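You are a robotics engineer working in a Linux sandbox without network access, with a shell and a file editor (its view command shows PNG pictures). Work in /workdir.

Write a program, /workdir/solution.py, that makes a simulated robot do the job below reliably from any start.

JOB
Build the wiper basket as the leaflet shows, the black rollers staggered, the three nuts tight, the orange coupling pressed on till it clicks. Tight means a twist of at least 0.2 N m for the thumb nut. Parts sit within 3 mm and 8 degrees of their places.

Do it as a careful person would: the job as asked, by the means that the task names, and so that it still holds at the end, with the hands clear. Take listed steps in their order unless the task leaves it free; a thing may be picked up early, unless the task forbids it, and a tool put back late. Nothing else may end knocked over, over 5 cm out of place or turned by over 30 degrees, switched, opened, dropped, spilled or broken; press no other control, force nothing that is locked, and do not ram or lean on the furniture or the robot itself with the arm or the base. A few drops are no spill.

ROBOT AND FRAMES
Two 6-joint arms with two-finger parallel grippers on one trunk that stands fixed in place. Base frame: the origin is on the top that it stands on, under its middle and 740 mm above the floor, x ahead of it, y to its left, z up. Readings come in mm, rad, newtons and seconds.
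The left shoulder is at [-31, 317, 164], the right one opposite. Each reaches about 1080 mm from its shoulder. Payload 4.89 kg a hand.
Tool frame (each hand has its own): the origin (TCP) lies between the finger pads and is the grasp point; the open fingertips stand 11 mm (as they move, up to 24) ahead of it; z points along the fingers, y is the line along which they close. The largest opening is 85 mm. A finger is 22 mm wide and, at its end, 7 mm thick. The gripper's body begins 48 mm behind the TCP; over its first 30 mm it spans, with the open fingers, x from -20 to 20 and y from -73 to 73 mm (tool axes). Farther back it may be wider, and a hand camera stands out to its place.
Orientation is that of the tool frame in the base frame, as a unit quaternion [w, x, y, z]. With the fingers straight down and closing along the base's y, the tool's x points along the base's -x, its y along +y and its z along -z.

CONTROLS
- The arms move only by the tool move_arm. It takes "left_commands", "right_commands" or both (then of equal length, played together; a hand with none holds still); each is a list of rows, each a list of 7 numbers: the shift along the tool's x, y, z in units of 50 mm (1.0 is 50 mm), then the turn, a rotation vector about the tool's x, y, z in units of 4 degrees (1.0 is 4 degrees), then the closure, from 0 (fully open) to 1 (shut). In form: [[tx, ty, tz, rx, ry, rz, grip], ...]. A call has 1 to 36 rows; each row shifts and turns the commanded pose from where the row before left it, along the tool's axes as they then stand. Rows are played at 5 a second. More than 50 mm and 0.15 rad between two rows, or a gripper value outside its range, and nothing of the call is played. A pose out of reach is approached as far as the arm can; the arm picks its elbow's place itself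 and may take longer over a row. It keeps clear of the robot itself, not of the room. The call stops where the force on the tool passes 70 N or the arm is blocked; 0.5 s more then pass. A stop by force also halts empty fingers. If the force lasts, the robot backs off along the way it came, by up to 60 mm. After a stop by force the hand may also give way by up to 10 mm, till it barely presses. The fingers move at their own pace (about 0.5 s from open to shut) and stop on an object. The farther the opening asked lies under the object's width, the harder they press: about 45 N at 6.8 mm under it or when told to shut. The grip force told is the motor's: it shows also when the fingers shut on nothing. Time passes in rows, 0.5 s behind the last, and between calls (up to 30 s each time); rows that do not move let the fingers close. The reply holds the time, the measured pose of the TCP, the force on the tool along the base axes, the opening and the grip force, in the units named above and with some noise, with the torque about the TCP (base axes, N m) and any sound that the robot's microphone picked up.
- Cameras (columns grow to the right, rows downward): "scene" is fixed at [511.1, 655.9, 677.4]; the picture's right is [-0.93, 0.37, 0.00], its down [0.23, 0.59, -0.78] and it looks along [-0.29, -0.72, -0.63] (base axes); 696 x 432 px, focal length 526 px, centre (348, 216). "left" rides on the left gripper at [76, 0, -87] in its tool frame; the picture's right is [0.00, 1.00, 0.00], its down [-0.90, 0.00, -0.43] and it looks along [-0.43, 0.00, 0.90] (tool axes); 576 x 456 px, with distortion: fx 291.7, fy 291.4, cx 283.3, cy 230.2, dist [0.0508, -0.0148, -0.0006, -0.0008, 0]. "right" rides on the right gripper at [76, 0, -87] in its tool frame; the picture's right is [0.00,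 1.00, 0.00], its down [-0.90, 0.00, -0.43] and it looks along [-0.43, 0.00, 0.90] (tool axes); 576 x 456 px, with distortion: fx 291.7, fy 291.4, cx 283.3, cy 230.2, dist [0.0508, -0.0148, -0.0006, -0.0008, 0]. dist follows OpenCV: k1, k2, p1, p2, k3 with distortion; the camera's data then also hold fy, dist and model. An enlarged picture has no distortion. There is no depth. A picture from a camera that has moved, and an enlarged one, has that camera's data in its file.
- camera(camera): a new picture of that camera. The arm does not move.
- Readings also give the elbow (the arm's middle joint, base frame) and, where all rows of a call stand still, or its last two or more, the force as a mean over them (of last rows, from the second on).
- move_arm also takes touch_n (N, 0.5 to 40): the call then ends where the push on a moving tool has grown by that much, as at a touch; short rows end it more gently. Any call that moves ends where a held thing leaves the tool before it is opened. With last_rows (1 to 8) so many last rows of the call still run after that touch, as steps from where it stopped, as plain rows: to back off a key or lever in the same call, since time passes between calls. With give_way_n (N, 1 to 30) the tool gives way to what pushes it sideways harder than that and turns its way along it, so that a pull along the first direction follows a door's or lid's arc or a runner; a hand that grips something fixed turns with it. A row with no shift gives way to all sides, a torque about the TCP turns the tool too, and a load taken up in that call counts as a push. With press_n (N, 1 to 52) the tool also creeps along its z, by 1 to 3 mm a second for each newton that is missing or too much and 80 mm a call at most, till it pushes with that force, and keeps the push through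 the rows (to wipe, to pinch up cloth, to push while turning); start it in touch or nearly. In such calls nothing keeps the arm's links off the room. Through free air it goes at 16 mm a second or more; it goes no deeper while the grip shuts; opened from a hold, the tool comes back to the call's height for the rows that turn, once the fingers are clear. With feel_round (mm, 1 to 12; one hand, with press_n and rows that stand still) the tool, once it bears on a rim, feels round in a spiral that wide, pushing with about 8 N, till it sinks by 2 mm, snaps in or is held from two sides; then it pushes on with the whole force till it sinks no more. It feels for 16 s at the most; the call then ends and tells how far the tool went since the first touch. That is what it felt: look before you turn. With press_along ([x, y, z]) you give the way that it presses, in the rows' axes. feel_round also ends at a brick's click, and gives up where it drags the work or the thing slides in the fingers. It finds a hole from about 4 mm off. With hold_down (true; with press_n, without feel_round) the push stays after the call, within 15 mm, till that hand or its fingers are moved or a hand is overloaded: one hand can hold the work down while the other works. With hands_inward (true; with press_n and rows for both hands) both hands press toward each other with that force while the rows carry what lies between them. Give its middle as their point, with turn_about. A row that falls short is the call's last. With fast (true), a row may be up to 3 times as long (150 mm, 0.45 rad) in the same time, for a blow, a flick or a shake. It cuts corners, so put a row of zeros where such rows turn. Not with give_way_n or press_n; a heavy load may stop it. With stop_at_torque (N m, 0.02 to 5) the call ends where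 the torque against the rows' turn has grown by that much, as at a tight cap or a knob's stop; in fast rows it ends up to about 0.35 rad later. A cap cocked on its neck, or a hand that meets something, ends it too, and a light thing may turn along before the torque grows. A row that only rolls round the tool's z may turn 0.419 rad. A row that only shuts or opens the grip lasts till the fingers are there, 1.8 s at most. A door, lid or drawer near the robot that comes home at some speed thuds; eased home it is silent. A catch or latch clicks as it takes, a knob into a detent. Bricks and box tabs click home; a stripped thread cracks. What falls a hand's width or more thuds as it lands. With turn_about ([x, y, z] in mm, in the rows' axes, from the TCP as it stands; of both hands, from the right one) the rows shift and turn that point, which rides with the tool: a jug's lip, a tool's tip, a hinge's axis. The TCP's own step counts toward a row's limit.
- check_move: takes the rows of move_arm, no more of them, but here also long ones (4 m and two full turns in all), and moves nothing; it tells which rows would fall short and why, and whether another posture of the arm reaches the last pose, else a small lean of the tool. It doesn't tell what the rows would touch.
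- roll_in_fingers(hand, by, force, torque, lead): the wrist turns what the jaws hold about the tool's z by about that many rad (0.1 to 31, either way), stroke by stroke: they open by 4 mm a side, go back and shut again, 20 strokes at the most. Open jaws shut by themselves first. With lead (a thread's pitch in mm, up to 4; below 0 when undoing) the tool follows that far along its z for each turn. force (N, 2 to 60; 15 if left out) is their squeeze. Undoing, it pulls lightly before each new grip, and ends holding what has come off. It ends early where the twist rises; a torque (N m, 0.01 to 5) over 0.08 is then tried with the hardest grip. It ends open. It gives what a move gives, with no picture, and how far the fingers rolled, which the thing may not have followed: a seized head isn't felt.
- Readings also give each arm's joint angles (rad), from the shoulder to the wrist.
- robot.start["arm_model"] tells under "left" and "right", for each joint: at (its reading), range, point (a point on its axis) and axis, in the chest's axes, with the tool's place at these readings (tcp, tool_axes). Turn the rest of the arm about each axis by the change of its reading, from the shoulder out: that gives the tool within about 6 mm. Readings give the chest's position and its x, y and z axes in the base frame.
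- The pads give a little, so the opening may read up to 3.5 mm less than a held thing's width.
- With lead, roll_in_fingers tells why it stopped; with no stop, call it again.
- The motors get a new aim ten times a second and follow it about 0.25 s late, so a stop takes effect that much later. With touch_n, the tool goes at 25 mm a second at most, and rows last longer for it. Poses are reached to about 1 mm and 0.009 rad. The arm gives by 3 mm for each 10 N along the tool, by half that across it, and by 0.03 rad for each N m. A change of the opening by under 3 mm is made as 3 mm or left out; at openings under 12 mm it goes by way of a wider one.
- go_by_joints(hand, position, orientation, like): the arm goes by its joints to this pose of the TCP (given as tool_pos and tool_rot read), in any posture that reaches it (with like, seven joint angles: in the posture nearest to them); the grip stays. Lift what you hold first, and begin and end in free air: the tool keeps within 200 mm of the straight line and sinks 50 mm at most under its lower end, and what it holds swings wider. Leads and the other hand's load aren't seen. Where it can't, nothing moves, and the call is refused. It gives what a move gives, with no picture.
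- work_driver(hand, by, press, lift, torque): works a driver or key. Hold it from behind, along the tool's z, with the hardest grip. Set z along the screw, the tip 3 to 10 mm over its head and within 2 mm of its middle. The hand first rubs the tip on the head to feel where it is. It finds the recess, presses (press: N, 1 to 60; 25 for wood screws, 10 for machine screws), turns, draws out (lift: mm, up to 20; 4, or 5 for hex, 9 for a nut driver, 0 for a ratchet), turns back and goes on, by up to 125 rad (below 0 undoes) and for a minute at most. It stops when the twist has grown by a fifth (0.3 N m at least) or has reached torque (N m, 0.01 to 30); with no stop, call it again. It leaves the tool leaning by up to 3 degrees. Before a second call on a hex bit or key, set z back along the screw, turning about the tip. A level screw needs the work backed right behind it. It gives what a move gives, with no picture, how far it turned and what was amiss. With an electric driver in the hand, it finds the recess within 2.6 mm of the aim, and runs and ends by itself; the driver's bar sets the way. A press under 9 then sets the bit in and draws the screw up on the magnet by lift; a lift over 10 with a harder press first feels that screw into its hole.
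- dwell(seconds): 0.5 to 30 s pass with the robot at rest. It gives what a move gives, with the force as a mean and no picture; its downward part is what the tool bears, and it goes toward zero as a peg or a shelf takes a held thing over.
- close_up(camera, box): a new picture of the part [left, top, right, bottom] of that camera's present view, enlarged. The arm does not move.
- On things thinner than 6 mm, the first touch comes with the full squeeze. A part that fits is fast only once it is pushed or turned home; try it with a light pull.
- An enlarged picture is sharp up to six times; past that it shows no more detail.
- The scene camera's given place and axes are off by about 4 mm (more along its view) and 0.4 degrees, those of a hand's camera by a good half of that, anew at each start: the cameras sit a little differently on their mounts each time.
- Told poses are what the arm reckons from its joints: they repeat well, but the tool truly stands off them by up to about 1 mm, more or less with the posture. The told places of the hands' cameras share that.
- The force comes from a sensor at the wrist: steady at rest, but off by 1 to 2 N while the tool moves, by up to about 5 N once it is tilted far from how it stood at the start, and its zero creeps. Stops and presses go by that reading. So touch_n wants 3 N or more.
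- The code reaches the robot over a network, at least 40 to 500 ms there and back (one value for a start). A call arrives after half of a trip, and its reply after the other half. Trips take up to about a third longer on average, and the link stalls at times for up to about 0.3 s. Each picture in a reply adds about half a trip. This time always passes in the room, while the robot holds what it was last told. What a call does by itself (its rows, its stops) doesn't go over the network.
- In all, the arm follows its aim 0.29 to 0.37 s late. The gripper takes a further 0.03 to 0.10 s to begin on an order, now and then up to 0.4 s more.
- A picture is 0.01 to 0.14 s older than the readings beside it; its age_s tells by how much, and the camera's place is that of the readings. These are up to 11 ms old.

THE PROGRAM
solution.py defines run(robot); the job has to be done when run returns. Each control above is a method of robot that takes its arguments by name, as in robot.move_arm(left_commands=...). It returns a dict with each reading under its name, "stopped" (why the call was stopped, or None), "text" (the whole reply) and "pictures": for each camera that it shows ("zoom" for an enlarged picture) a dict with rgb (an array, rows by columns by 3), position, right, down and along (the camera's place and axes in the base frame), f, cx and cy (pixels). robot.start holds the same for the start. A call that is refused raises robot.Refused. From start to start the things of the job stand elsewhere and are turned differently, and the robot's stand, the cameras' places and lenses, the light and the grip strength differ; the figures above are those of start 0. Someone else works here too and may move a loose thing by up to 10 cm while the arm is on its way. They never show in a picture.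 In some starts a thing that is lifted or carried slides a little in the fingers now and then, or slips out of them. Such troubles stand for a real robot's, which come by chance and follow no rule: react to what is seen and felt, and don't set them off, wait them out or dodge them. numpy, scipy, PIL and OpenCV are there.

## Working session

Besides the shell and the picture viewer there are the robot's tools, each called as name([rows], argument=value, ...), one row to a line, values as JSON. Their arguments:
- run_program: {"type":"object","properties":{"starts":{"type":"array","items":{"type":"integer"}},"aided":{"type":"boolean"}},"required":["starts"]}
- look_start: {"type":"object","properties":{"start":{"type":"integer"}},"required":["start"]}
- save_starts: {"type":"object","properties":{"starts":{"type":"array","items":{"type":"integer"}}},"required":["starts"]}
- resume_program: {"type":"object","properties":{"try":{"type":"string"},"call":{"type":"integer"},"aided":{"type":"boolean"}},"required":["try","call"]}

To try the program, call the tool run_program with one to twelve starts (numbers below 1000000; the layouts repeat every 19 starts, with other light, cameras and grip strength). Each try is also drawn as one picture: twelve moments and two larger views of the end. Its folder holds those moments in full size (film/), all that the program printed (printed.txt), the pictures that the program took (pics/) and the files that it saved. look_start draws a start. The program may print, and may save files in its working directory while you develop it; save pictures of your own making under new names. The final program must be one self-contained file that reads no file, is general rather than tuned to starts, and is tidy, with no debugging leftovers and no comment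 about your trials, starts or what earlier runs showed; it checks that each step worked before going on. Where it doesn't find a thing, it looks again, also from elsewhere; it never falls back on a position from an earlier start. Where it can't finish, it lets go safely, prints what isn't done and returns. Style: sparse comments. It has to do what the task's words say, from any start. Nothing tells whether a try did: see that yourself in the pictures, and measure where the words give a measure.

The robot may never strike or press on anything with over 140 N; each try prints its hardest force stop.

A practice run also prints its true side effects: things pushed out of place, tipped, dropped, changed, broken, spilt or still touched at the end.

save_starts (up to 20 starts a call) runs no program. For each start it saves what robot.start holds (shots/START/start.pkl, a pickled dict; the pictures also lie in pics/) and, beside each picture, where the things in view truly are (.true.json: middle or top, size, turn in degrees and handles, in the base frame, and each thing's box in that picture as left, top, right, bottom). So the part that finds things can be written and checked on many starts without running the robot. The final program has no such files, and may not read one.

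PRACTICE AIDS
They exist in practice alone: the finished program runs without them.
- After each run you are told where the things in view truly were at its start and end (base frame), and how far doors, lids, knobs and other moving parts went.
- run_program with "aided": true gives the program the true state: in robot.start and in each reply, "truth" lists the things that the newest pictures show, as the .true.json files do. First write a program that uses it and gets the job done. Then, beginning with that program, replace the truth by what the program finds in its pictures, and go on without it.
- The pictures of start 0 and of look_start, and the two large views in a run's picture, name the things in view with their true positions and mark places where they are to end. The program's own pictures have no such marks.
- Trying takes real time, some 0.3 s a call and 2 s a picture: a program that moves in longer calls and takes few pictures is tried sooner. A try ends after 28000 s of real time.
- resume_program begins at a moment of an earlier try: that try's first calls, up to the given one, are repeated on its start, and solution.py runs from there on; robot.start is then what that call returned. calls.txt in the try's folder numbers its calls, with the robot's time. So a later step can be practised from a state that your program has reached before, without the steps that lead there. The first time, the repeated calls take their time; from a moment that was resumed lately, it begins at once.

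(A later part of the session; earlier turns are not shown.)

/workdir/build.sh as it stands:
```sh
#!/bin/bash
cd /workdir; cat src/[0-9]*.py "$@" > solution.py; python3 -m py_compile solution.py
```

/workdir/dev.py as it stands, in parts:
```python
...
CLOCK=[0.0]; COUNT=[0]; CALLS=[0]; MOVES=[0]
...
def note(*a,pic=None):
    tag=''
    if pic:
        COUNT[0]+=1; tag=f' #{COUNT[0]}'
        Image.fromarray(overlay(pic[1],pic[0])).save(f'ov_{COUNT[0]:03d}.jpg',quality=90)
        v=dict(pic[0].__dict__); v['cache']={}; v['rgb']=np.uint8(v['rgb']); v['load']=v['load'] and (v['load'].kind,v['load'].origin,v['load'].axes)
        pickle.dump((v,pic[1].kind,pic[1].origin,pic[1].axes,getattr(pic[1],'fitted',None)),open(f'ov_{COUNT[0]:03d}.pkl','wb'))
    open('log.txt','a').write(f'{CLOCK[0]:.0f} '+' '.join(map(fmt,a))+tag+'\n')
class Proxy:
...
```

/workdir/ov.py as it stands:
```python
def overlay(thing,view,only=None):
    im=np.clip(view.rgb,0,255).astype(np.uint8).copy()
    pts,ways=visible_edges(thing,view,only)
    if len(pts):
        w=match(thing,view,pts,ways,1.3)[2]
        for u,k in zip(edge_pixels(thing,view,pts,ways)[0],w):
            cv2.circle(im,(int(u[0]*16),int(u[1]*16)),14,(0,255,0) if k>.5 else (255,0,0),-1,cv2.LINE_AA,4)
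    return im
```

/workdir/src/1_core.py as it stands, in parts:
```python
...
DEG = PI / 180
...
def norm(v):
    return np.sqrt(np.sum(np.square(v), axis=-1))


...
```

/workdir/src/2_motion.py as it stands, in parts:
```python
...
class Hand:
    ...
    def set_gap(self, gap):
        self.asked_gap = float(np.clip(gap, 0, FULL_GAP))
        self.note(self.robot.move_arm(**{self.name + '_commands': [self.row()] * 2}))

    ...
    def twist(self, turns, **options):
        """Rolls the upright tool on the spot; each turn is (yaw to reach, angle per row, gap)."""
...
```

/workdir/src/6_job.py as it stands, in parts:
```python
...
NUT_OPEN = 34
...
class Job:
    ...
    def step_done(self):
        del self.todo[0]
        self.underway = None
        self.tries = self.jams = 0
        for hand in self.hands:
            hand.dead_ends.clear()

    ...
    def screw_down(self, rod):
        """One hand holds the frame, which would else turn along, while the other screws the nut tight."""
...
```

```bash
cd /workdir; cat src/5_fit.py; sed -n 1,260p src/6_job.py
```

```text
# ---------------------------------------------------------------- measuring things by their edges

def cross_section(outline):
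    """The material of a turned piece on a 0.1 mm raster (height by radius), a hair smaller than it is."""
    mask = np.zeros((1500, 520), np.uint8)
    cv2.fillPoly(mask, [np.int32(np.round(10 * np.array(outline))) + [0, 10]], 1)
    return cv2.erode(mask, np.ones((5, 5), np.uint8)) > 0


SECTION = {kind: cross_section(outline) for kind, outline in OUTLINE.items()}


def hidden_by(thing, points, eye):
    """Which of the points (base frame) the thing hides from the eye."""
    steps = np.r_[0.5, 1, 1.6, 2.4, np.arange(3.5, 170, 2.5)]
    rays = (points[:, None] + steps[:, None] * unit(eye - points)[:, None] - thing.origin) @ thing.axes
    hidden = np.zeros(len(points), bool)
    for kind, place in thing.solids():
        local = rays - place
        row = np.clip(local[..., 2] * 10 + 10.5, 0, 1499).astype(int)
        column = np.clip(np.hypot(local[..., 0], local[..., 1]) * 10 + 0.5, 0, 519).astype(int)
        hidden |= SECTION[kind][row, column].any(1)
    return hidden


def visible_edges(thing, view, only=None):
    """Points on the edges that the view should show, and the edges' directions, in the thing's own frame."""
    eye = (view.position - thing.origin) @ thing.axes
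    points, ways = [], []
    for kind, place in thing.solids():
        if kind == 'hex' or only is not None and not only(kind, place):
            continue
        outline = OUTLINE[kind]
        for (r, z), (r2, z2) in zip(outline, outline[1:] + outline[:1]):
            if r > 0:
                angles = np.linspace(0, 2 * PI, int(np.clip(7 * r, 28, 130)), endpoint=False)
                points.append(place + r * heading(angles) + z * UP)
                ways.append(heading(angles + PI / 2))
            sight = eye - place
            if r == r2 and 0 < r < norm(sight[:2]) and z2 > z + 2:
                heights = np.linspace(z + 0.7, z2 - 0.7, int(np.clip(z2 - z, 4, 30)))[:, None]
                for sign in (-1, 1):
                    side = heading(np.arctan2(sight[1], sight[0]) + sign * np.arccos(r / norm(sight[:2])))
                    points.append(place + r * side + heights * UP)
                    ways.append(np.tile(UP, (len(heights), 1)))
    points, ways = np.concatenate(points), np.concatenate(ways)
    world = thing.origin + points @ thing.axes.T
    keep = (world[:, 2] > -1) & view.free_sight(world)
    keep[keep] = ~hidden_by(thing, world[keep], view.position)
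    return points[keep], ways[keep]


def edge_pixels(thing, view, points, ways):
    pixels = view.project(thing.origin + points @ thing.axes.T)
    along = unit(view.project(thing.origin + (points + 0.1 * ways) @ thing.axes.T) - pixels)
    return pixels, along[:, ::-1] * [1, -1]


def edge_strength(view, pixels, normals, blur):
    """The colour step across each normal, in units of the picture's grain."""
    if blur not in view.cache:
        smooth = cv2.GaussianBlur(np.sqrt(view.rgb + 4), (0, 0), blur)
        slopes = [cv2.Sobel(smooth, cv2.CV_32F, *order, ksize=3) / 8 for order in ((1, 0), (0, 1))]
        grain = max(np.median(norm(slopes[0][::3, ::3])), 0.035 / blur)
        view.cache[blur] = [slope / grain for slope in slopes]
    across, down = (sample(slope, pixels) for slope in view.cache[blur])
    return norm(across * normals[..., :1] + down * normals[..., 1:])


def scale_of(thing, view):
    """Pixels per mm at the thing."""
    return view.focal[0] / max(view.depth(thing.middle()), 30)


def search(thing, view, shifts, only=None):
    """Moves the thing by the shift at which its edges fit the view best; gives that fit."""
    points, ways = visible_edges(thing, view, only)
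    if len(points) < 10:
        return 0.0
    step = len(points) // 300 + 1
    points, ways = points[::step], ways[::step]
    normals = edge_pixels(thing, view, points, ways)[1]
    pixels = view.project(thing.origin + shifts[:, None] + points @ thing.axes.T)
    blur = max(round(0.45 * scale_of(thing, view)), 1)
    strength = edge_strength(view, pixels, normals, blur)
    stray = edge_strength(view, pixels, normals[:, ::-1] * [1, -1], blur)
    score = (np.maximum(strength - 1.5 * stray, 0) / (strength + 8)).mean(1)
    thing.origin = thing.origin + shifts[score.argmax()]
    return score.max()


def match(thing, view, points, ways, reach):
    """For each edge point, the picture's edge within about reach pixels: pixels, normals and weights."""
    pixels, normals = edge_pixels(thing, view, points, ways)
    offsets = np.arange(-int(2.5 * reach) - 2, int(2.5 * reach) + 3.0)
    ray = pixels[:, None] + offsets[:, None] * normals[:, None]
    along = normals[:, None, ::-1] * [1.5, -1.5]
    profile = np.mean([edge_strength(view, ray + k * along, normals[:, None], 1.2) for k in (-1, 0, 1)], 0)
    before, here, after = profile[:, :-2], profile[:, 1:-1], profile[:, 2:]
    peak = (here > before) & (here >= after)
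    place = offsets[1:-1] + 0.5 * (after - before) / np.where(peak, 2 * here - before - after, 1) * peak
    weights = peak * ramp(here, 2.0, 5.0) * (0.5 + here / (2 * here + 30) * 2) * np.exp(-0.5 * (place / reach) ** 2)
    total = weights.sum(1)
    offset = (weights * place).sum(1) / np.maximum(total, 1e-9)
    return pixels + offset[:, None] * normals, normals, np.minimum(total, 1)


def share_shown(basket, view, kind, place):
    """How much of the upper edges of a part on the basket the view bears out."""
    points, ways = visible_edges(basket, view, lambda k, p: k == kind and norm(p - place) < 0.1)
    upper = points[:, 2] > place[2] + 4
    if upper.sum() < 10:
        return 0.0
    return float(match(basket, view, points[upper], ways[upper], 0.6 * scale_of(basket, view))[2].mean())


def least_squares(residuals, spread, rounds=2):
    """Gauss-Newton from zero; spread tells how far each unknown is expected to stray."""
    spread = np.asarray(spread, float)
    x = np.zeros(len(spread))
    for _ in range(rounds):
        error = residuals(x * spread)
        slope = np.array([residuals((x + 1e-3 * e) * spread) - error for e in np.eye(len(x))]).T / 1e-3
        x -= np.linalg.solve(slope.T @ slope + np.eye(len(x)), slope.T @ error + x)
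    return x * spread


def nudged(thing, change):
    """Origin and axes after a shift and a turn about the thing's middle, both in the base frame."""
    spin = turn(change[3:])
    return thing.middle() + change[:3] + spin @ (thing.origin - thing.middle()), spin @ thing.axes


def misfit(origin, axes, view, points, targets, normals, weights):
    return np.sqrt(weights) * dot(view.project(origin + points @ axes.T) - targets, normals)


SLIDE = np.array([[5, 0, 0, 0, 0, 0], [0, 5, 0, 0, 0, 0]], float)
SLIDE_AND_SPIN = np.vstack([SLIDE, [0, 0, 0, 0, 0, 0.1]])
PROPPED = np.diag([5, 5, 2, 0.05, 0.05, 0.1])
ALL_WAYS = np.diag([3, 3, 3, 0.01, 0.01, 0.05])


def refine(thing, view, freedoms, only=None, reach=1.2):
    """Fits the thing to the view's edges along the freedoms (rows of shift and turn); gives the share that fits."""
    scale = scale_of(thing, view)
    for i, pixels in enumerate(np.geomspace(max(reach * scale, 1.3), 1.3, 10)):
        if i % 5 == 0:
            points, ways = visible_edges(thing, view, only)
            if len(points) < 10:
                return 0.0
        pairs = (points, *match(thing, view, points, ways, pixels))
        change = least_squares(lambda x: misfit(*nudged(thing, x @ freedoms), view, *pairs), np.ones(len(freedoms)), 1)
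        thing.origin, thing.axes = nudged(thing, change @ freedoms)
    thing.pairs = pairs
    return float(pairs[-1].mean())


def best_spin(thing, view, only=None):
    """Turns a three-fold thing about its axis to where its edges fit best."""
    start, best = thing.axes, (-1, None)
    for angle in np.arange(-60, 60, 2.5) * DEG:
        thing.axes = start @ turn(angle * UP)
        best = max(best, (search(thing, view, np.zeros((1, 3)), only), angle))
    thing.axes = start @ turn(best[1] * UP)


def measure(thing, view, reach=12.0, spin=False):
    """Finds a thing that rests on the bench near its expected place; gives the share of its edges that fit."""
    shifts = grid(-reach, reach + 0.1, -reach, reach + 0.1, 1.0).reshape(-1, 3)
    if spin:
        search(thing, view, shifts, lambda kind, place: kind == thing.kind)
        refine(thing, view, SLIDE, lambda kind, place: kind == thing.kind)
        best_spin(thing, view, lambda kind, place: kind != thing.kind)
    else:
        search(thing, view, shifts)
    freedoms = SLIDE_AND_SPIN if thing.kind in ('frame', 'plate') else SLIDE
    if not thing.plumb():
        freedoms = SLIDE_AND_SPIN if 'roller' in thing.kind else PROPPED
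    return refine(thing, view, freedoms, reach=2.0 if spin else 1.2)


def likeliest_rest(thing, view):
    """Tries all the ways in which a part may rest at about this place; gives the best fit and that part."""
    kind, rough = thing.kind, []
    shifts = grid(-12, 12.1, -12, 12.1, 1.2).reshape(-1, 3)
    for lean in RESTS[kind]:
        azimuths = np.arange(0, 180 if 'roller' in kind else 360, 30 if kind == 'plate' else 12) if lean % 180 else [0]
        trials = [resting(kind, thing.middle(), lean * DEG, azimuth * DEG) for azimuth in azimuths]
        scores = [search(trial, view, shifts, lambda piece, place: piece == kind) for trial in trials]
        rough += [trials[i] for i in np.argsort(scores)[-2:]]
    fits = [measure(trial, view, 2, kind == 'plate') - 0.03 * (not trial.upright()) for trial in rough]
    note('  rests', *[f'{np.arccos(t.axes[2, 2].round(6)) / DEG:.0f}:{f:.2f}' for t, f in zip(rough, fits)])
    return max(fits), rough[np.argmax(fits)]


def measure_basket(basket, view, reach):
    """Finds the basket within reach of its last place, first as it was turned; tells whether it is there."""
    tried = []
    for spin in (False, True):
        trial = basket.plus()
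        trial.level()
        if spin and reach > 20:
            shifts = grid(-reach, reach, -reach, reach, 1.5).reshape(-1, 3)
            search(trial, view, shifts[norm(shifts) < reach], lambda kind, place: kind in ('frame', 'plate'))
        measure(trial, view, 12 if spin else 6, spin)
        tried.append((refine(trial, view, ALL_WAYS), trial))
        if tried[-1][0] > 0.6:
            break
    fit, trial = max(tried, key=lambda entry: entry[0])
    note(' basket', fit, trial.at(140) - basket.at(140), (trial.spin() - basket.spin()) / DEG, trial.axes[:2, 2] / DEG, pic=(view, trial))
    if fit > 0.5:
        basket.origin, basket.axes = trial.origin, trial.axes
    return fit > 0.5


# ---------------------------------------------------------------- the job

# How a standing part is taken: its width there, the height of the grip's middle, how far the fingertips
# reach past that, and the height that they have to stay above.
GRIP = {'long roller': (26, 35, 10, 0), 'short roller': (26, 16, 9, 0), 'nut': (26.5, 10.5, 6, 0),
        'coupling': (25, 14, 8, 0), 'plate': (22, 19, 9, PLATE_TOP)}
YAWS = np.arange(-180, 180, 10) * DEG
TILTS = np.array([0, -12, 12, -22, 22, -30, 30, -38, 38]) * DEG
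TURNING_TILTS = np.arange(-60, 69, 8) * DEG
# The tool's tilts, in degrees, at which the camera guides a part well enough to its place.
FITTING_TILTS = {'long roller': (-62, 56), 'short roller': (-62, 56), 'nut': (-4, 4), 'coupling': (-42, 16),
                 'plate': (-42, 16)}
CLEAR = 16
SWING = 42 * DEG
NUT_OPEN = 34
NUT_START = STUD_TOP - 3.5
NUT_SEAT = SHOULDER + PLATE_TOP
NUT_GRIP = tip_reach(26) + 5
TIGHT = 0.31
HUB_TOP = SHOULDER + 28
STUB_TOP = SHOULDER + 40
COUPLING_REST = HUB_TOP + 4.5
TRIES = 8


def rod_place(rod, height):
    return ROD_CIRCLE * heading(TRIAD[rod]) + height * UP


def poses_at(place, yaws):
    return np.array([[*place, yaw, 0] for yaw in yaws])


def grasp_poses(thing, yaws, tilts):
    width, height, bite, floor = GRIP[thing.kind]
    poses = np.c_[np.zeros((len(yaws), 3)), yaws, tilts]
    x, _, z = np.moveaxis(tool_axes(poses), -1, 0)

    def least_height(up):
        return 2.5 + bite * np.maximum(-z @ up, 0) + 11 * np.abs(x @ up)

    middles = thing.at(np.maximum(height, floor + least_height(thing.axes[:, 2]))[:, None])
    middles[:, 2] = np.maximum(middles[:, 2], least_height(UP))
    poses[:, :3] = middles - (tip_reach(width) - bite) * z
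    return poses


def carrying(held, place, yaws, lean=0.0):
    """Tool poses that hold the part upright, or at this lean, with its underside's middle at the place."""
    yaws = np.asarray(yaws, float)
    poses = np.zeros(yaws.shape + (5,))
    poses[..., 3], poses[..., 4] = yaws, wrap(np.arctan2(-held.axes[0, 2], -held.axes[2, 2]) + lean)
    poses[..., :3] = place - tool_axes(poses) @ held.origin
    return poses


def putting(held, spot, lift, yaws, lean):
    return carrying(held, spot + (rest_height(held.kind, lean) + lift) * UP, yaws, lean)


def least_lean(held):
    """The lean nearest to upright, in quarter turns, at which the hand can put the part on the bench."""
    for lean in (0, PI / 2, -PI / 2):
        pose = putting(held, np.zeros(3), 3, 0, lean)
        tool = hand_spheres(GRIP[held.kind][0] + CLEAR)
        if abs(pose[4]) < 70 * DEG and (pose[2] + tool[:, :3] @ tool_axes(pose)[2] - tool[:, 3]).min() > 1.5:
            return lean
    return PI


def rights_to(lean):
    """A test for grips that let the hand bring a part to this lean or nearer to upright."""
    return lambda hand, held: abs(least_lean(held)) <= lean + 0.1


class Job:
    def __init__(self, robot):
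        self.robot = robot
        self.room = Room()
        self.hands = [Hand(robot, name, self.room) for name in SIDE]
        self.basket = None
        self.underway = None
        self.missed = []
        self.lost = True
        self.tries = self.jams = 0
        self.todo = []
        for layer in range(3):
            for rod in range(3):
                kind = 'short roller' if rod == layer else 'long roller'
                self.todo.append((f'{kind} on rod {rod + 1} in layer {layer + 1}', Job.fit_roller, kind, rod))
        self.todo.append(('top plate on the rods', Job.fit_plate))
        for rod in range(3):
            self.todo += [(f'nut on rod {rod + 1}', Job.fit_nut, rod),
                          (f'nut on rod {rod + 1} tight', Job.screw_down, rod)]
        self.todo += [('coupling on the hub', Job.fit_coupling), ('coupling pressed home', Job.press_coupling)]

    def work(self):
        """Takes the steps in their order; after trouble it looks for all things anew and takes the step again."""
        while self.todo and self.tries < TRIES:
            name, step, *arguments = self.todo[0]
            checkpoint(self)  #dev
            try:
                if self.lost:
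                    self.locate()
                else:
                    step(self, *arguments)
            except (Trouble, self.robot.Refused) as trouble:
                print(f'Trouble with "{name}": {trouble}.')
                note('TROUBLE', name, trouble)
                self.tries += 1
                self.jams += isinstance(trouble, Stuck)
                self.lost = not isinstance(trouble, Stuck)

    def step_done(self):
        del self.todo[0]
        self.underway = None
        self.tries = self.jams = 0
        for hand in self.hands:
            hand.dead_ends.clear()

    def finish(self):
        """Puts down what is still held and takes the hands away."""
        for hand in self.hands:
            with suppress(Trouble, self.robot.Refused):
                if hand.held:
                    self.set_aside(hand, rights_to(PI))
        for hand in self.hands:
            with suppress(Trouble, self.robot.Refused):
                hand.rise()
                hand.park()

    def holder(self):
        return next((hand for hand in self.hands if hand.held), None)

    # ------------------------------------------------------------ looking

    def locate(self):
        room = self.room
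        for hand in self.hands:
            hand.rise()
        if self.basket is None:
            self.prepare()
        else:
            self.seek_basket()
            used = ['frame'] + [kind for kind, _ in self.basket.fitted] + [h.held.kind for h in self.hands if h.held]
            wanted = {kind: count - used.count(kind) for kind, count in KIT.items()}
            room.things = find_things(self.survey(), wanted, [self.basket], fallen=True) if any(wanted.values()) else []
        note('things', *[f'{t.kind[:4]} {t.middle()[0]:.0f},{t.middle()[1]:.0f}{"" if t.upright() else " LYING"} {t.score:.2f};' for t in room.things])
        self.lost = False

    def survey(self):
        """Views of the whole bench, from other places at each try."""
        for hand in sorted(self.hands, key=lambda hand: -abs(hand.pose[1])):
            hand.park()
        views = [View(self.robot.camera(camera='scene')['pictures']['scene'], blockers=self.room.blockers())]
        ahead, swerve = [(0, 0), (0, 0), (60, 0.4), (25, -0.4)][self.tries % 4]
        for hand in self.hands:
            s = hand.side
            hand.shape(0 if hand.held else FULL_GAP)
            for pose in ([175 + ahead, 110 * s, 340, (swerve - PI / 2) * s, 5 * DEG],
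                         [150 + ahead, -20 * s, 340, (swerve + PI / 2) * s, -25 * DEG]):
                way = hand.route(pose)
                if way:
                    hand.go(way)
                    views.append(hand.look())
            hand.park()
        return views

    def prepare(self):
        room = self.room
        room.basket = None
        views = self.survey()
        room.leaflet = find_leaflet(views)
        things = find_things(views, KIT, [])
        frames = [thing for thing in things if thing.kind == 'frame']
        if room.leaflet is None or not frames:
            raise Trouble('the leaflet or the frame is not to be seen')
        room.things = [thing for thing in things if thing.kind != 'frame']
        room.basket = basket = Basket(frames[0].origin)
        for hand in sorted(self.hands, key=lambda hand: -hand.side * self.side_of('nut')):
            self.calibrate(hand, basket)
        front = room.leaflet[2] + PI
        basket.axes = turn((front + wrap(basket.spin() - front, 2 * PI / 3)) * UP)
        self.basket = basket
        self.tries = 0

    def side_of(self, kind):
        return np.sign(sum(thing.origin[1] for thing in self.room.things if thing.kind == kind))

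    def viewpoints(self, hand, height):
        """Safe poses from which the hand looks down on the frame, in the order of the wrist's roll."""
        for shift in (0, 30, 60, 100):
            place = self.room.basket.origin * [1, 1, 0] + shift * np.array([0.8, 0.6 * hand.side, 0.5]) + height * UP
            poses = poses_at(place, YAWS)
            poses = poses[self.room.slack(hand, poses, load=hand.load()) > SPARE]
            if len(poses) >= 18:
                break
        if not len(poses):
            raise Trouble(f'the {hand.name} hand cannot look at the frame')
        return poses[np.argsort(Posture(hand.side, poses).roll)]

    def calibrate(self, hand, basket):
        """Finds how the camera truly sits on the hand, from views of the frame at several turns of the wrist."""
        self.room.other(hand).park()
        poses, sightings = self.viewpoints(hand, 185), []
        for pose in poses[np.round(np.linspace(0.08, 0.92, 4) * (len(poses) - 1)).astype(int)]:
            hand.travel(pose)
            view = hand.look(basket.bounds(6))
            basket.level()
            measure(basket, view, spin=not sightings)
            refine(basket, view, ALL_WAYS, reach=2.0)
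            fit = refine(basket, view, ALL_WAYS)
            note('cal', fit, pic=(view, basket))
            if fit > 0.6:
                sightings.append((view, basket.pairs))
        if len(sightings) < 3:
            raise Trouble('the frame is not where it was seen')
        basket.level()

        def misfits(x):
            for view, _ in sightings:
                view.remount(x[:6])
            origin, axes = nudged(basket, np.r_[x[6:8], 0, 0, 0, x[8]])
            return 0.2 * np.concatenate([misfit(origin, axes, view, *pairs) for view, pairs in sightings])

        x = least_squares(misfits, [3, 3, 3, 0.004, 0.004, 0.004, 5, 5, 0.05], 3)
        note('mount', hand.name, len(sightings), x[:3], np.std(misfits(x)))
        if np.std(misfits(x)) > 0.6:
            raise Trouble('the views of the frame do not agree')
        hand.mount = x[:6]
        basket.origin, basket.axes = nudged(basket, np.r_[x[6:8], 0, 0, 0, x[8]])

    def find_basket(self, hand):
        if not measure_basket(self.basket, hand.look(self.basket.bounds(5)), 12):
            raise Trouble('the frame is not where it was')

    def has_arrived(self, view, reach=12):
        """Whether the view shows the part that is underway in its place; if so, the step is done."""
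        basket, (kind, place) = self.basket, self.underway
        for lift in (0, -4.5, 3, 6) if kind == 'coupling' else (0,):
            part = kind, place + lift * UP
            trial = basket.plus(part)
            found = measure_basket(trial, view, reach)
            note(' shown', found and share_shown(trial, view, *part))
            if found and share_shown(trial, view, *part) > 0.62:
                basket.origin, basket.axes, basket.fitted = trial.origin, trial.axes, trial.fitted
                self.step_done()
                return True
        return False

    def confirm(self, hand):
        if not self.has_arrived(hand.look(self.basket.bounds(5))):
            raise Trouble('the part is not to be seen in its place')

    def confirm_seat(self, hand, place):
        """Sees that the last part has come down to this place."""
        seated = self.basket.plus()
        seated.fitted[-1] = seated.fitted[-1][0], place
```

```bash
cd /workdir; sed -n 260,720p src/6_job.py
```

```text
        seated.fitted[-1] = seated.fitted[-1][0], place
        view = hand.look(seated.bounds(5))
        found = measure_basket(seated, view, 12)
        note(' seated', share_shown(seated, view, *seated.fitted[-1]))
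        if not found or share_shown(seated, view, *seated.fitted[-1]) < 0.6:
            raise Trouble('the part is not to be seen down on its seat')
        self.basket.fitted = seated.fitted
        self.step_done()

    def seek_basket(self):
        """Finds the basket anew from above, and whether a part that has left the hand came to its place."""
        basket = self.basket
        hand = min(self.hands, key=lambda hand: (hand.held is not None, norm(hand.position - basket.origin)))
        self.room.other(hand).park()
        hand.shape(FULL_GAP)
        found = False
        for height, reach, share in ((270, 115, 0.5), (230, 12, 0.25), (230, 12, 0.75)):
            poses = self.viewpoints(hand, height)
            hand.travel(poses[int((share + 0.13 * self.tries) % 1 * len(poses))])
            view = hand.look(basket.bounds(reach))
            doubt = self.underway and not self.holder()
            if doubt and self.has_arrived(view, reach):
                return
            found |= measure_basket(basket, view, reach)
            if found and not doubt:
                return
        if not found:
            raise Trouble('the frame is not to be found')
        self.underway = None

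    def find_held(self, hand):
        """Measures how the part sits between the fingers."""
        x, y, z = hand.axes.T
        ways = [np.r_[3 * x, 0, 0, 0], np.r_[3 * z, 0, 0, 0], np.r_[y, 0, 0, 0], np.r_[0, 0, 0, 0.05 * y]]
        if hand.held.kind == 'plate':
            axis = hand.carried().axes[:, 2]
            ways += [np.r_[0, 0, 0, 0.05 * axis], np.r_[0, 0, 0, 0.01 * np.cross(y, axis)]]
        view = hand.look(hand.carried().bounds(8))
        view.load = None
        tried = []
        for reach, lean in ((0, 0), (10, 0), (10, 0.15), (10, -0.15), (10, 0.3), (10, -0.3)):
            held = hand.carried()
            held.origin, held.axes = nudged(held, np.r_[0, 0, 0, lean * y])
            search(held, view, grid(-reach, reach + 0.1, -reach, reach + 0.1, 1.0).reshape(-1, 3) @ [x, z, y])
            tried.append((refine(held, view, np.array(ways), reach=1.5), held))
            if tried[-1][0] > 0.7:
                break
        fit, held = max(tried, key=lambda entry: entry[0])
        note(' held', fit, len(tried), (held.middle() - hand.carried().middle()) @ hand.axes, (held.axes[:, 2] - hand.carried().axes[:, 2]) @ hand.axes / DEG, pic=(view, held))
        if fit > 0.45:
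            hand.held = held.within(hand.position, hand.axes)
        return fit > 0.45

    # ------------------------------------------------------------ picking

    def grips(self, hand, thing, yaws, tilts):
        """For each way of taking the thing: the grasp, the pose that points the fingers at it, and the slack."""
        grasps = grasp_poses(thing, yaws, tilts)
        hovers = backed_off(grasps, np.maximum((64 - grasps[:, 2]) / np.cos(tilts) + 24, 45))
        slack = self.room.slack(hand, np.linspace(grasps, hovers, 3), GRIP[thing.kind][0] + CLEAR, skip=thing)
        return grasps, hovers, slack.min(0)

    def best_grips(self, hand, thing, suits):
        """The best few safe ways of taking the thing that suit what follows, as (yaw, tilt)."""
        ways = np.meshgrid(YAWS if thing.plumb() else thing.azimuth() + np.array([0, PI]),
                           TILTS if thing.upright() else TURNING_TILTS)
        grasps, hovers, slack = self.grips(hand, thing, *(way.ravel() for way in ways))
        sight = chain(thing.middle(), hovers[:, :3] + tool_axes(hovers) @ CAMERA_AT, 10, 12)[:, 1:]
        hidden = gap_to_posts(sight, MAST_POSTS + self.basket.posts()) < 0
        cost = hand.effort(hovers, slack) + 50 * np.abs(grasps[:, 4]) + 25 * hidden
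        verdicts, chosen = {}, []
        for grasp in grasps[[i for i in np.argsort(cost) if slack[i] > 1]]:
            key = tuple(grasp[4 if thing.plumb() and thing.kind != 'plate' else 3:])
            if key not in verdicts:
                verdicts[key] = suits(hand, thing.within(grasp[:3], tool_axes(grasp)))
            if verdicts[key]:
                chosen.append(grasp[3:])
            if len(chosen) == 12 or chosen and len(verdicts) > 5:
                break
        return np.array(chosen)

    def choose(self, kind, suits):
        """A part of this kind, a hand and ways of taking it; places where a pick has failed come last."""
        def cost(thing):
            misses = sum(norm(thing.middle() - place) < 15 for place in self.missed)
            return norm(thing.origin - self.basket.origin) + 500 * misses

        things = sorted((thing for thing in self.room.things if thing.kind == kind), key=cost)
        for test in (suits, rights_to(0), rights_to(PI / 2), rights_to(PI)):
            for thing in things:
                hands = sorted(self.hands, key=lambda hand: -hand.side * (thing.origin[1] + 70 * self.side_of(kind)))
                for hand in hands[::-1] if self.tries in (3, 5) else hands:
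                    for either_end in [True, True] if 'roller' in kind and not thing.plumb() else [False]:
                        if either_end:
                            thing.flip()
                        ways = self.best_grips(hand, thing, test)
                        if len(ways):
                            return hand, thing, ways
        raise Trouble(f'no {kind} is in reach' if things else f'no {kind} is to be seen')

    def pick(self, hand, thing, ways):
        """Takes the thing, unless a close look shows that it rests otherwise than was thought."""
        kind, width = thing.kind, GRIP[thing.kind][0]
        self.missed.append(thing.middle())
        self.room.other(hand).park()
        hand.shape(width + CLEAR)
        _, hovers, slack = self.grips(hand, thing, *ways.T)
        i = hand.travel_to_best(hovers, slack, 100 * np.roll(np.arange(len(ways)), 4 * max(self.tries - 1, 0)))
        note('hover', hand.name, kind, thing.origin[:2], ways[i] / DEG, slack[i])
        view = hand.look(thing.bounds(14))
        seen = Thing(kind, thing.origin, thing.axes)
        fit = measure(seen, view, spin=kind == 'plate')
        if fit < 0.72:
            fit, seen = max((fit + 0.02, seen), likeliest_rest(thing, view), key=lambda entry: entry[0])
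        note(' seen', fit, seen.middle() - thing.middle(), seen.axes[:, 2], pic=(view, seen))
        if fit < 0.5:
            raise Trouble(f'the {kind} is not where it was')
        as_thought = seen.plumb() == thing.plumb() and seen.axes[:, 2] @ thing.axes[:, 2] > 0.97
        yaw, tilt = ways[i] + [0 if thing.plumb() else wrap(seen.azimuth() - thing.azimuth()), 0]
        thing.origin, thing.axes = seen.origin, seen.axes
        grasp, hover, slack = (way[0] for way in self.grips(hand, thing, [yaw], [tilt]))
        if not as_thought or slack < -2:
            self.missed.pop()
            return
        grasp, hover = hand.near(grasp), hand.near(hover)
        with hand.dip([hover], width + CLEAR):
            hand.line_up(hover + 0.3 * (grasp - hover))
            hand.approach(grasp)
            hand.grip(width)
            self.room.things.remove(thing)
            self.missed.pop()
            hand.held = thing.within(hand.position, hand.axes)
            hand.held.origin[1] = 0

    def set_aside(self, hand, suits):
        """Puts the held part, as near to upright as it goes, on a free spot where a better grip can be had."""
        room, kind, lean = self.room, hand.held.kind, least_lean(hand.held)
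        spots = grid(140, 331, -240, 241, 20.0).reshape(-1, 3)
        posts = MAST_POSTS + [post for thing in room.things + [self.basket] for post in thing.posts()]
        free = gap_to_posts(np.c_[spots + 2 * UP, np.full(len(spots), RADIUS[kind])][:, None], posts)
        cost = (norm(spots - self.basket.origin - [60, 0, 0]) + 0.3 * norm(spots - hand.position)
                + 6 * np.maximum(65 - free, 0))

        for spot in spots[[i for i in np.argsort(cost) if free[i] > 30]][:60]:
            paths = np.array([putting(hand.held, spot, lift, YAWS, lean) for lift in (60, 30, 3)])
            slack = room.slack(hand, paths, hand.gap + CLEAR).min(0)
            if lean:
                for tilt in (-52 * DEG, 36 * DEG):
                    regrips = np.array([[*spot[:2], 30, yaw, tilt] for yaw in YAWS])
                    slack = np.minimum(slack, room.slack(hand, [regrips, backed_off(regrips, 70)], 42).min(0))
            if slack.max() > 3 and (lean or any(len(self.best_grips(h, Thing(kind, spot), suits)) for h in self.hands)):
                break
        else:
            raise Trouble(f'there is no free spot for the {kind}')
        room.other(hand).park()
        yaw = YAWS[hand.travel_to_best(paths[0], slack)]
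        note('aside', spot, yaw / DEG, lean / DEG, hand.pose[4] / DEG)
        self.find_held(hand)
        above, low, down = (hand.near(putting(hand.held, spot, lift, yaw, lean)) for lift in (60, 10, -6))
        with hand.dip([above], GRIP[kind][0] + CLEAR):
            hand.approach(low)
            hand.follow([down], pace=1, touch_n=3)
            thing, hand.held = hand.carried(), None
            note(' down', thing.origin - spot, hand.force)
            x, y, _ = thing.axes[:, 2 if abs(lean) == PI / 2 else 0]
            room.things.append(resting(kind, thing.middle(), abs(lean), np.arctan2(y, x)))

    def fetch(self, kind, place, options):
        """Takes a part and brings it to one of the poses that options offers; gives the hand that holds it."""
        def suits(hand, held, spare=1):
            least, most = FITTING_TILTS[kind]
            return (hand is not barred and least < carrying(held, UP, 0)[4] / DEG < most
                    and options(hand, held)[1].max() > spare)

        barred = self.holder() if self.tries in (3, 5) else None
        for _ in range(14):
            hand = self.holder()
            if hand is None:
                self.pick(*self.choose(kind, suits))
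                continue
            if suits(hand, hand.held, 0):
                self.underway = kind, place
                self.room.other(hand).park()
                i = hand.travel_to_best(*options(hand, hand.held))
                note('ready', hand.pose[3:] / DEG)
                if self.find_held(hand):
                    self.find_basket(hand)
                    if options(hand, hand.held)[1][i] > -1 and suits(hand, hand.held, -1):
                        return hand
                    continue
            self.set_aside(hand, suits)
        raise Trouble(f'the {kind} cannot be brought to its place')

    def holding(self, hand, place, yaws=None):
        """Tool poses that hold the part at a place of the basket; after repeated jams, a little beside it."""
        beside = 0.9 * heading(2.4 * self.jams) * (self.jams > 1)
        place = self.basket.placed(hand.held.kind, place + beside).origin
        return carrying(hand.held, place, hand.aimed()[3] if yaws is None else yaws)

    def on_rod(self, held, rod, height, yaws):
        return carrying(held, self.basket.placed(held.kind, rod_place(rod, height)).origin, yaws)

    # ------------------------------------------------------------ rollers

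    def roller_depths(self, hand, held, rod, seat, yaws):
        """For each yaw, how far down the rod the hand can take the roller, and the slack above the rod."""
        heights = np.linspace(STUD_TOP + 18, seat + 1, 20)
        paths = np.array([self.on_rod(held, rod, z, yaws) for z in heights])
        slack = np.minimum.accumulate(np.minimum(*(self.room.slack(hand, paths, gap) for gap in (26, 38))))
        return heights[np.maximum((slack > 1).sum(0) - 1, 0)], slack[0]

    def fit_roller(self, kind, rod):
        seat = RING_TOP + sum(HEIGHT[k] for k, place in self.basket.fitted if norm(place - rod_place(rod, place[2])) < 1)

        def options(hand, held):
            lows, slack = self.roller_depths(hand, held, rod, seat, YAWS)
            return self.on_rod(held, rod, STUD_TOP + 18, YAWS), np.where(lows < seat + 66, slack, -9), lows

        hand = self.fetch(kind, rod_place(rod, seat), options)
        low = self.roller_depths(hand, hand.held, rod, seat, [hand.aimed()[3]])[0][0]
        top, entry, down = (self.holding(hand, rod_place(rod, z)) for z in (STUD_TOP + 18, STUD_TOP + 5, low))
        with hand.dip([top], 38):
            hand.line_up(entry)
            note(' entry', hand.pose[:3] - entry[:3], hand.force, 'fall', low - seat)
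            hand.follow([down], pace=5, touch_n=12)
            note(' down', hand.pose[:3] - down[:3], hand.force)
            if hand.pose[2] > down[2] + 12:
                raise Stuck('it does not go down the rod')
            hand.held = None
        self.confirm(hand)

    # ------------------------------------------------------------ plate

    def plate_yaws(self, held):
        """The three yaws at which the held plate's holes match the rods."""
        hole = tool_axes(carrying(held, np.zeros(3), 0.0)) @ held.axes[:, 0]
        return self.basket.spin() - np.arctan2(hole[1], hole[0]) + TRIAD

    def fit_plate(self):
        basket, room = self.basket, self.room

        def options(hand, held):
            yaws = self.plate_yaws(held)
            looks, above, down = (carrying(held, basket.at(z), yaws) for z in (STUD_TOP + 25, STUD_TOP + 25, SHOULDER))
            looks[:, :3] -= 75 * heading(yaws)
            slack = room.slack(hand, [looks, above], 22, held.spheres()).min(0)
            return looks, np.minimum(slack, room.slack(hand, down, 22 + CLEAR)), 0

        hand = self.fetch('plate', SHOULDER * UP, options)
        yaw = hand.pose[3] + wrap(self.plate_yaws(hand.held)[0] - hand.pose[3], 2 * PI / 3)
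        top, entry, down = (self.holding(hand, z * UP, yaw) for z in (STUD_TOP + 25, STUD_TOP + 4, SHOULDER - 3))
        hand.go([top])
        with hand.dip([top], 22 + CLEAR):
            hand.line_up(entry)
            note(' entry', hand.pose[:3] - entry[:3], hand.force)
            hand.follow([down], pace=1.6, touch_n=7)
            note(' down', hand.pose[:3] - down[:3], hand.force, hand.torque)
            if hand.pose[2] > down[2] + 5.5:
                raise Stuck('it does not go over the studs')
            hand.held = None
        self.confirm(hand)

    # ------------------------------------------------------------ nuts

    def sweeps(self, hand, rod):
        """The two sets of poses through which the hand can turn this rod's nut past the hub, and their slack."""
        place = self.basket.placed('nut', rod_place(rod, NUT_SEAT + NUT_GRIP)).origin
        yaws = self.basket.spin() + TRIAD[rod] + np.linspace(SWING, -SWING, 5)
        sweeps = np.array([poses_at(place, yaws), poses_at(place, yaws + PI)])
        slack = self.room.slack(hand, [sweeps, backed_off(sweeps, 40)], NUT_OPEN, skip=self.basket).min((0, 2))
        steady = [np.abs(np.diff(Posture(hand.side, sweep).roll)).max() < 1 for sweep in sweeps]
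        return sweeps, np.where(steady, slack, -9)

    def nearest_sweep(self, hand, rod):
        return min(self.sweeps(hand, rod)[0], key=lambda sweep: abs(wrap(sweep[0, 3] - hand.pose[3])))

    def pressed_turn(self, hand, sweep):
        """Turns the nut under a light push, so that it takes the thread."""
        start, end = sweep[[0, -1], 3]
        hand.twist([(start, 1, 0)] * 3 + [(end, 7 * DEG, 0)] + [(end, 1, 0)] * 2, press_n=5)

    def fit_nut(self, rod):
        def options(hand, held):
            sweeps, slack = self.sweeps(hand, rod)
            return self.on_rod(held, rod, STUD_TOP + 22, sweeps[:, 0, 3]), slack, 0

        hand = self.fetch('nut', rod_place(rod, NUT_START), options)
        sweep = self.nearest_sweep(hand, rod)
        top, entry, down = (self.holding(hand, rod_place(rod, STUD_TOP + z)) for z in (22, 3, -8))
        with hand.dip([top], NUT_OPEN):
            hand.line_up(entry)
            note(' entry', hand.pose[:3] - entry[:3], hand.force, hand.held.origin)
            hand.follow([down], pace=1, touch_n=4)
            note(' touch', hand.pose[:3] - down[:3], hand.force, hand.torque)
            if hand.pose[2] > down[2] + 5.8:
                raise Stuck('it does not sink onto the stud')
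            self.pressed_turn(hand, sweep)
            note(' turned', hand.position - down[:3], hand.force)
            hand.held = None
        self.confirm(hand)

    def braces(self, hand, rod, sweep):
        """Ways to hold the frame, clear of the other hand's sweep: the poses, their slack and the opening.

        The hand grips another rod's rollers from the side or, where that has more room, presses on the ring.
        """
        basket = self.basket

        def poses_toward(places, azimuths, asides, tilts):
            return np.array([[*basket.placed('frame', place).origin, basket.spin() + azimuth + aside * DEG, tilt * DEG]
                             for place, azimuth in zip(places, azimuths) for aside in asides for tilt in tilts])

        others = [other for other in range(3) if other != rod] * 2
        grips = backed_off(poses_toward(map(rod_place, others, (60, 60, 100, 100)), TRIAD[others],
                                        range(-64, 65, 8), (42, 54, 66, 78)), 8)
        pins = poses_toward(41 * heading(TRIAD + PI / 3) + (RING_TOP + 12) * UP, TRIAD + PI / 3,
                            range(-45, 46, 9), (35, 45, 55))
        pins[:, :3] -= tool_axes(pins) @ [11, 0, tip_reach(0)]
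        beside = [*sweep, *backed_off(sweep[::2], 40)]
        ways = [(poses, self.room.slack(hand, np.linspace(poses, backed_off(poses, 55), 3), gap, beside=beside).min(0), gap)
                for poses, gap in ((grips, 26 + CLEAR), (pins, 0))]
        return max(ways, key=lambda way: way[1].max())

    def plan_turning(self, rod):
        """The hand that turns the nut and its sweep, such that they leave room for the other hand."""
        plans = [(min(slack, self.braces(self.room.other(hand), rod, sweep)[1].max(), 4), -hand.pose[2], hand, sweep)
                 for hand in self.hands for sweep, slack in zip(*self.sweeps(hand, rod)) if slack > 0]
        note('plans', *[plan[0] for plan in plans])
        plans = sorted((plan for plan in plans if plan[0] > 0), key=lambda plan: plan[:2], reverse=True)
        if not plans:
            raise Trouble('there is no room for both hands at the basket')
        return plans[self.tries // 2 % len(plans)][2:]

    def screw_down(self, rod):
        """One hand holds the frame, which would else turn along, while the other screws the nut tight."""
        hand, sweep = self.plan_turning(rod)
        helper = self.room.other(hand)
        helper.park()
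        hand.shape(NUT_OPEN)
        hand.travel(backed_off(sweep[0], 40))
        self.find_basket(hand)
        poses, slack, opening = self.braces(helper, rod, sweep)
        helper.shape(opening)
        i = helper.travel_to_best(backed_off(poses, 55), slack, 20 * poses[:, 4])
        note('pin', helper.name, poses[i, :3], poses[i, 3:] / DEG, slack[i], opening)
        with helper.dip([poses[i], backed_off(poses[i], 55)], opening):
            helper.line_up(backed_off(poses[i], 40))
            helper.approach(poses[i])
            if opening:
                helper.grip(26)
            else:
                helper.hold_down(20)
            self.find_basket(hand)
            sweep = self.nearest_sweep(hand, rod)
            with hand.dip([backed_off(sweep[0], 40)], NUT_OPEN):
                hand.line_up(backed_off(sweep[0], 25))
                hand.approach(sweep[0])
                self.run_down(hand, sweep)
                self.tighten(hand, sweep)
        helper.park()
        self.confirm_seat(hand, rod_place(rod, NUT_SEAT))

    def run_down(self, hand, sweep):
        """Turns the nut stroke by stroke, at first three to a call, till the twist rises."""
        start, end = sweep[[0, -1], 3]
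        regrip = [(start, 0.4, NUT_OPEN), (start, 1, NUT_OPEN), (start, 1, 0)]
        if self.tries:
            self.pressed_turn(hand, sweep)
            hand.set_gap(NUT_OPEN)
            hand.line_up(sweep[-1])
        for more in ([] if self.tries else [2] * 7) + [0] * 40:
            stroke = [(end, 0.4 if more else 0.2, 0), (end, 1, 0), (end, 1, NUT_OPEN)]
            hand.twist(regrip)
            stopped = hand.twist(stroke + (regrip + stroke) * more, stop_at_torque=0.15)
            note('  run', hand.position - sweep[0, :3], hand.force, hand.torque[2] * 100, hand.gap, (hand.pose[3] - start) / DEG, hand.reply[self.room.other(hand).name + '_contact_force'][2])
            if stopped:
                return hand.set_gap(NUT_OPEN)
        raise Stuck('the nut does not come down')

    def tighten(self, hand, sweep):
        """Turns on in small steps, with the twist read at rest."""
        start, end = sweep[[0, -1], 3]
        for _ in range(5):
            hand.twist([(start, 0.4, NUT_OPEN), (start, 1, NUT_OPEN)])
            zero, twists = hand.torque[2], []
            hand.twist([(start, 1, 0)] * 2)
            for yaw in np.linspace(start, end, 22)[1:]:
                hand.twist([(yaw, 2 * DEG, 0)] + [(yaw, 1, 0)] * 2)
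                twists.append(hand.torque[2] - zero)
                if twists[-1] > TIGHT:
                    break
            note(' twists', np.array(twists) * 100, hand.force, hand.gap)
            hand.set_gap(NUT_OPEN)
            if max(twists) > TIGHT - 0.03:
                return
        raise Stuck('the nut does not get tight')

    # ------------------------------------------------------------ coupling

    def fit_coupling(self):
        def options(hand, held):
            above, down = (carrying(held, self.basket.at(z), YAWS) for z in (STUB_TOP + 20, HUB_TOP))
            return above, self.room.slack(hand, [above, down], 25 + CLEAR).min(0), 0

        hand = self.fetch('coupling', COUPLING_REST * UP, options)
        top, entry, down = (self.holding(hand, z * UP) for z in (STUB_TOP + 20, STUB_TOP + 4, HUB_TOP - 2))
        with hand.dip([top], 25 + CLEAR):
            hand.line_up(entry)
            note(' entry', hand.pose[:3] - entry[:3], hand.force)
            hand.follow([down], pace=0.7, touch_n=10)
            note(' down', hand.pose[:3] - down[:3], hand.force)
            if hand.pose[2] > down[2] + 9.6:
                raise Stuck('it does not sink onto the stub')
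            hand.held = None
        self.confirm(hand)

    def press_coupling(self):
        """Pushes on the coupling's top with shut fingers, harder step by step, till it clicks."""
        def pushing(yaws):
            return poses_at(self.basket.at(HUB_TOP + HEIGHT['coupling'] + tip_reach(0)), yaws)

        def slack(hand):
            return self.room.slack(hand, [poses, backed_off(poses, 30)], 0, skip=self.basket).min(0)

        poses = pushing(YAWS)
        hand = max(self.hands, key=lambda hand: (slack(hand).max() > SPARE, -norm(hand.position - poses[0, :3])))
        self.room.other(hand).park()
        hand.travel_to_best(backed_off(poses, 30), slack(hand))
        self.find_basket(hand)
        hand.set_gap(0)
        home, clicked = pushing([hand.aimed()[3]])[0], False
        with hand.dip([backed_off(home, 30)], 0):
            hand.line_up(backed_off(home, 14))
            zero = hand.force[2]
            hand.follow([backed_off(home, -3)], pace=1, touch_n=4)
            note(' touch', hand.position - home[:3], hand.force)
            push = hand.aimed()
            while not clicked and hand.force[2] - zero < 40 and push[2] > home[2] - 20:
                push = backed_off(push, -2)
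                hand.note(self.robot.move_arm(**{hand.name + '_commands': [hand.row((0, 0, z)) for z in (1, 1, 0, 0)]}))
                clicked = 'heard' in hand.reply
                note(' push', hand.position - home[:3], hand.force)
            hand.rebase()
            if hand.pose[2] > home[2] + 1:
                raise Stuck('it does not click home')
        hand.set_gap(FULL_GAP)
        self.confirm_seat(hand, HUB_TOP * UP)


def run(robot):
    job = Job(robot)
    job.work()
    job.finish()
    if job.todo:
        print('Not done: ' + '; '.join(name for name, *_ in job.todo) + '.')
    else:
        print('The wiper basket is built.')
```

```bash
cd /workdir; cat exp_drop.py; cat ed.py; ls runs | tail -30; cat resume.txt
```

```text
START=int(os.getcwd().split('start')[-1]) if 'start' in os.getcwd() else 0
DROPS=(39,41,43,45,47,48)
_ck=checkpoint
def checkpoint(job):
    _ck(job)
    if CLOCK[0]>(1500 if START in DROPS else 2100): job.tries=99; raise RuntimeError('time')
_ga=Proxy.__getattr__
SEEN=set()
def ga(s,n):
    f=_ga(s,n)
    def g(**k):
        x=f(**k)
        for t in x.get('truth') or []:
            key=(t['name'],tuple(np.round(np.array(t['centre'])/4)))
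            if t.get('tilt',0)>3 and t['centre'][2]<40 and key not in SEEN: SEEN.add(key); note('TRUTH',t['name'],t['centre'],t['yaw'],t['tilt'])
        return x
    return g
Proxy.__getattr__=ga
if START in DROPS:
    import builtins
    print=lambda *a:None
    RNG=np.random.default_rng(START); DROP=[True]
    _ttb=Hand.travel_to_best
    def ttb(self,poses,slack,cost=0):
        if not(DROP[0] and self.held and poses[0,2]>150): return _ttb(self,poses,slack,cost)
        DROP[0]=False
        i=np.argmin(self.effort(poses,slack)+cost+1e4*(slack<=0)); way=[self.aimed()]+self.route(poses[i])
        P=np.concatenate([line(a,b,20)[1:] for a,b in zip(way,way[1:])])
        far=[k for k in range(len(P)-1) if norm((P[k]-np.r_[self.room.basket.origin,0,0])[:2])>(125 if self.held.kind=='plate' else 85)] or [0]
        k=min(int(RNG.choice(far)),30); rows=self.rows(P[:k+2]); 
        for r in rows[-2:]: r[6]=1-(self.gap+9)/85
        note('DROP',self.held.kind,P[k][:3],P[k][4]/DEG); self.held=None; self.call('move_arm',**{self.name+'_commands':rows}); self.set_gap(0)
        raise Trouble('dropped')
    Hand.travel_to_best=ttb
    _sd=Job.step_done
    def sd(s): _sd(s); DROP[0]=True
    Job.step_done=sd
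    def drill(self,kind):
        def options(hand,held):
            P=carrying(held,self.basket.at(200),YAWS); s=self.room.slack(hand,P,load=held.spheres())
            return P,np.where((np.abs(P[:,4])<4*DEG)|(kind!='nut'),s,-9),0
        hand=self.fetch(kind,SHOULDER*UP,options); self.underway=None
        self.set_aside(hand,rights_to(PI)); self.step_done()
    Job.drill=drill; drill.__qualname__='Job.drill'
    _init=Job.__init__
    def init(s,r):
        _init(s,r); T=s.todo; D=lambda k:('drill '+k,Job.drill,k)
        s.todo=[T[0],D('nut'),T[1],D('coupling'),T[2],D('nut'),D('plate'),T[3],D('nut'),T[4],D('coupling')]
    Job.__init__=init
    def ha(self,view,reach=12,_h=Job.has_arrived):
        if self.todo[0][0].startswith('drill'): self.underway=None; return False
        return _h(self,view,reach)
    Job.has_arrived=ha
def sub(f,a,b,n=1):
    s=open(f).read(); assert s.count(a)>=1,(f,a); assert n!=1 or s.count(a)==1,(f,a,s.count(a)); open(f,'w').write(s.replace(a,b))
def between(f,a,b,new):
    s=open(f).read(); i=s.index(a); j=s.index(b,i); open(f,'w').write(s[:i]+new+s[j:])
C,M,P,V,F,J=[f'/workdir/src/{n}.py' for n in '1_core 2_motion 3_parts 4_vision 5_fit 6_job'.split()]
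031_start19
031_start21
031_start25
031_start30
032_start38
032_start39
032_start40
032_start41
032_start42
032_start43
032_start44
032_start45
032_start46
032_start47
032_start48
032_start49
033_start38
033_start39
033_start40
033_start41
033_start42
033_start43
033_start44
033_start45
033_start46
033_start47
033_start48
033_start49
034_start1
034_start2
runs/014_start2/ck_11.pkl
```

```bash
cd /workdir; cat > exp.py <<'EOF'
START=int(os.getcwd().split('start')[-1]) if 'start' in os.getcwd() else 0
_ck=checkpoint
def checkpoint(job):
    _ck(job)
    if CLOCK[0]>2300: job.tries=99; raise RuntimeError('time')
_ga=Proxy.__getattr__
SEEN=set(); LAST=[[]]
def ga(s,n):
    f=_ga(s,n)
    def g(**k):
        x=f(**k)
        if x.get('truth'): LAST[0]=x['truth']
        if 'heard' in x: note('   heard',x['heard'])
        for t in x.get('truth') or []:
            key=(t['name'],tuple(np.round(np.array(t['centre'])/4)))
            if t.get('tilt',0)>3 and t['centre'][2]<40 and key not in SEEN: SEEN.add(key); note('TRUTH',t['name'],t['centre'],t['yaw'],t['tilt'])
        return x
    return g
Proxy.__getattr__=ga
if START in (50,52,54,56):
    def verify(self,rod):
        def rd(hand,sweep): pass
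        def tg(hand,sweep):
            start,end=sweep[[0,-1],3]
            zero=hand.torque[2]
            def tr():
                return [f"{t['name'][:5]} {t['yaw']}" for t in LAST[0] if 'frame' in t['name'] or ('nut' in t['name'] and norm(np.array(t['centre'][:2])-hand.position[:2])<10)]
            note(' verify',rod,tr())
            hand.twist([(start,1,0)]*2)
            for yaw in np.linspace(start,end,43)[1:]:
                hand.twist([(yaw,2*DEG,0)]+[(yaw,1,0)]*2)
                note('  v',(yaw-start)/DEG,(hand.torque[2]-zero)*100,hand.gap,tr())
                if hand.torque[2]-zero>0.33: break
            hand.set_gap(NUT_OPEN)
        self.run_down,self.tighten=rd,tg
        fitted=list(self.basket.fitted); self.confirm_seat=lambda h,p:self.step_done()
        try: self.screw_down(rod)
        finally: del self.run_down,self.tighten,self.confirm_seat
    Job.verify=verify; verify.__qualname__='Job.verify'
    _init=Job.__init__
    def init(s,r):
        _init(s,r); s.todo[-2:-2]=[('verify 0',Job.verify,0),('verify 1',Job.verify,1)]
    Job.__init__=init
EOF
./build.sh dev.py exp.py
```

```text
(no output)
```

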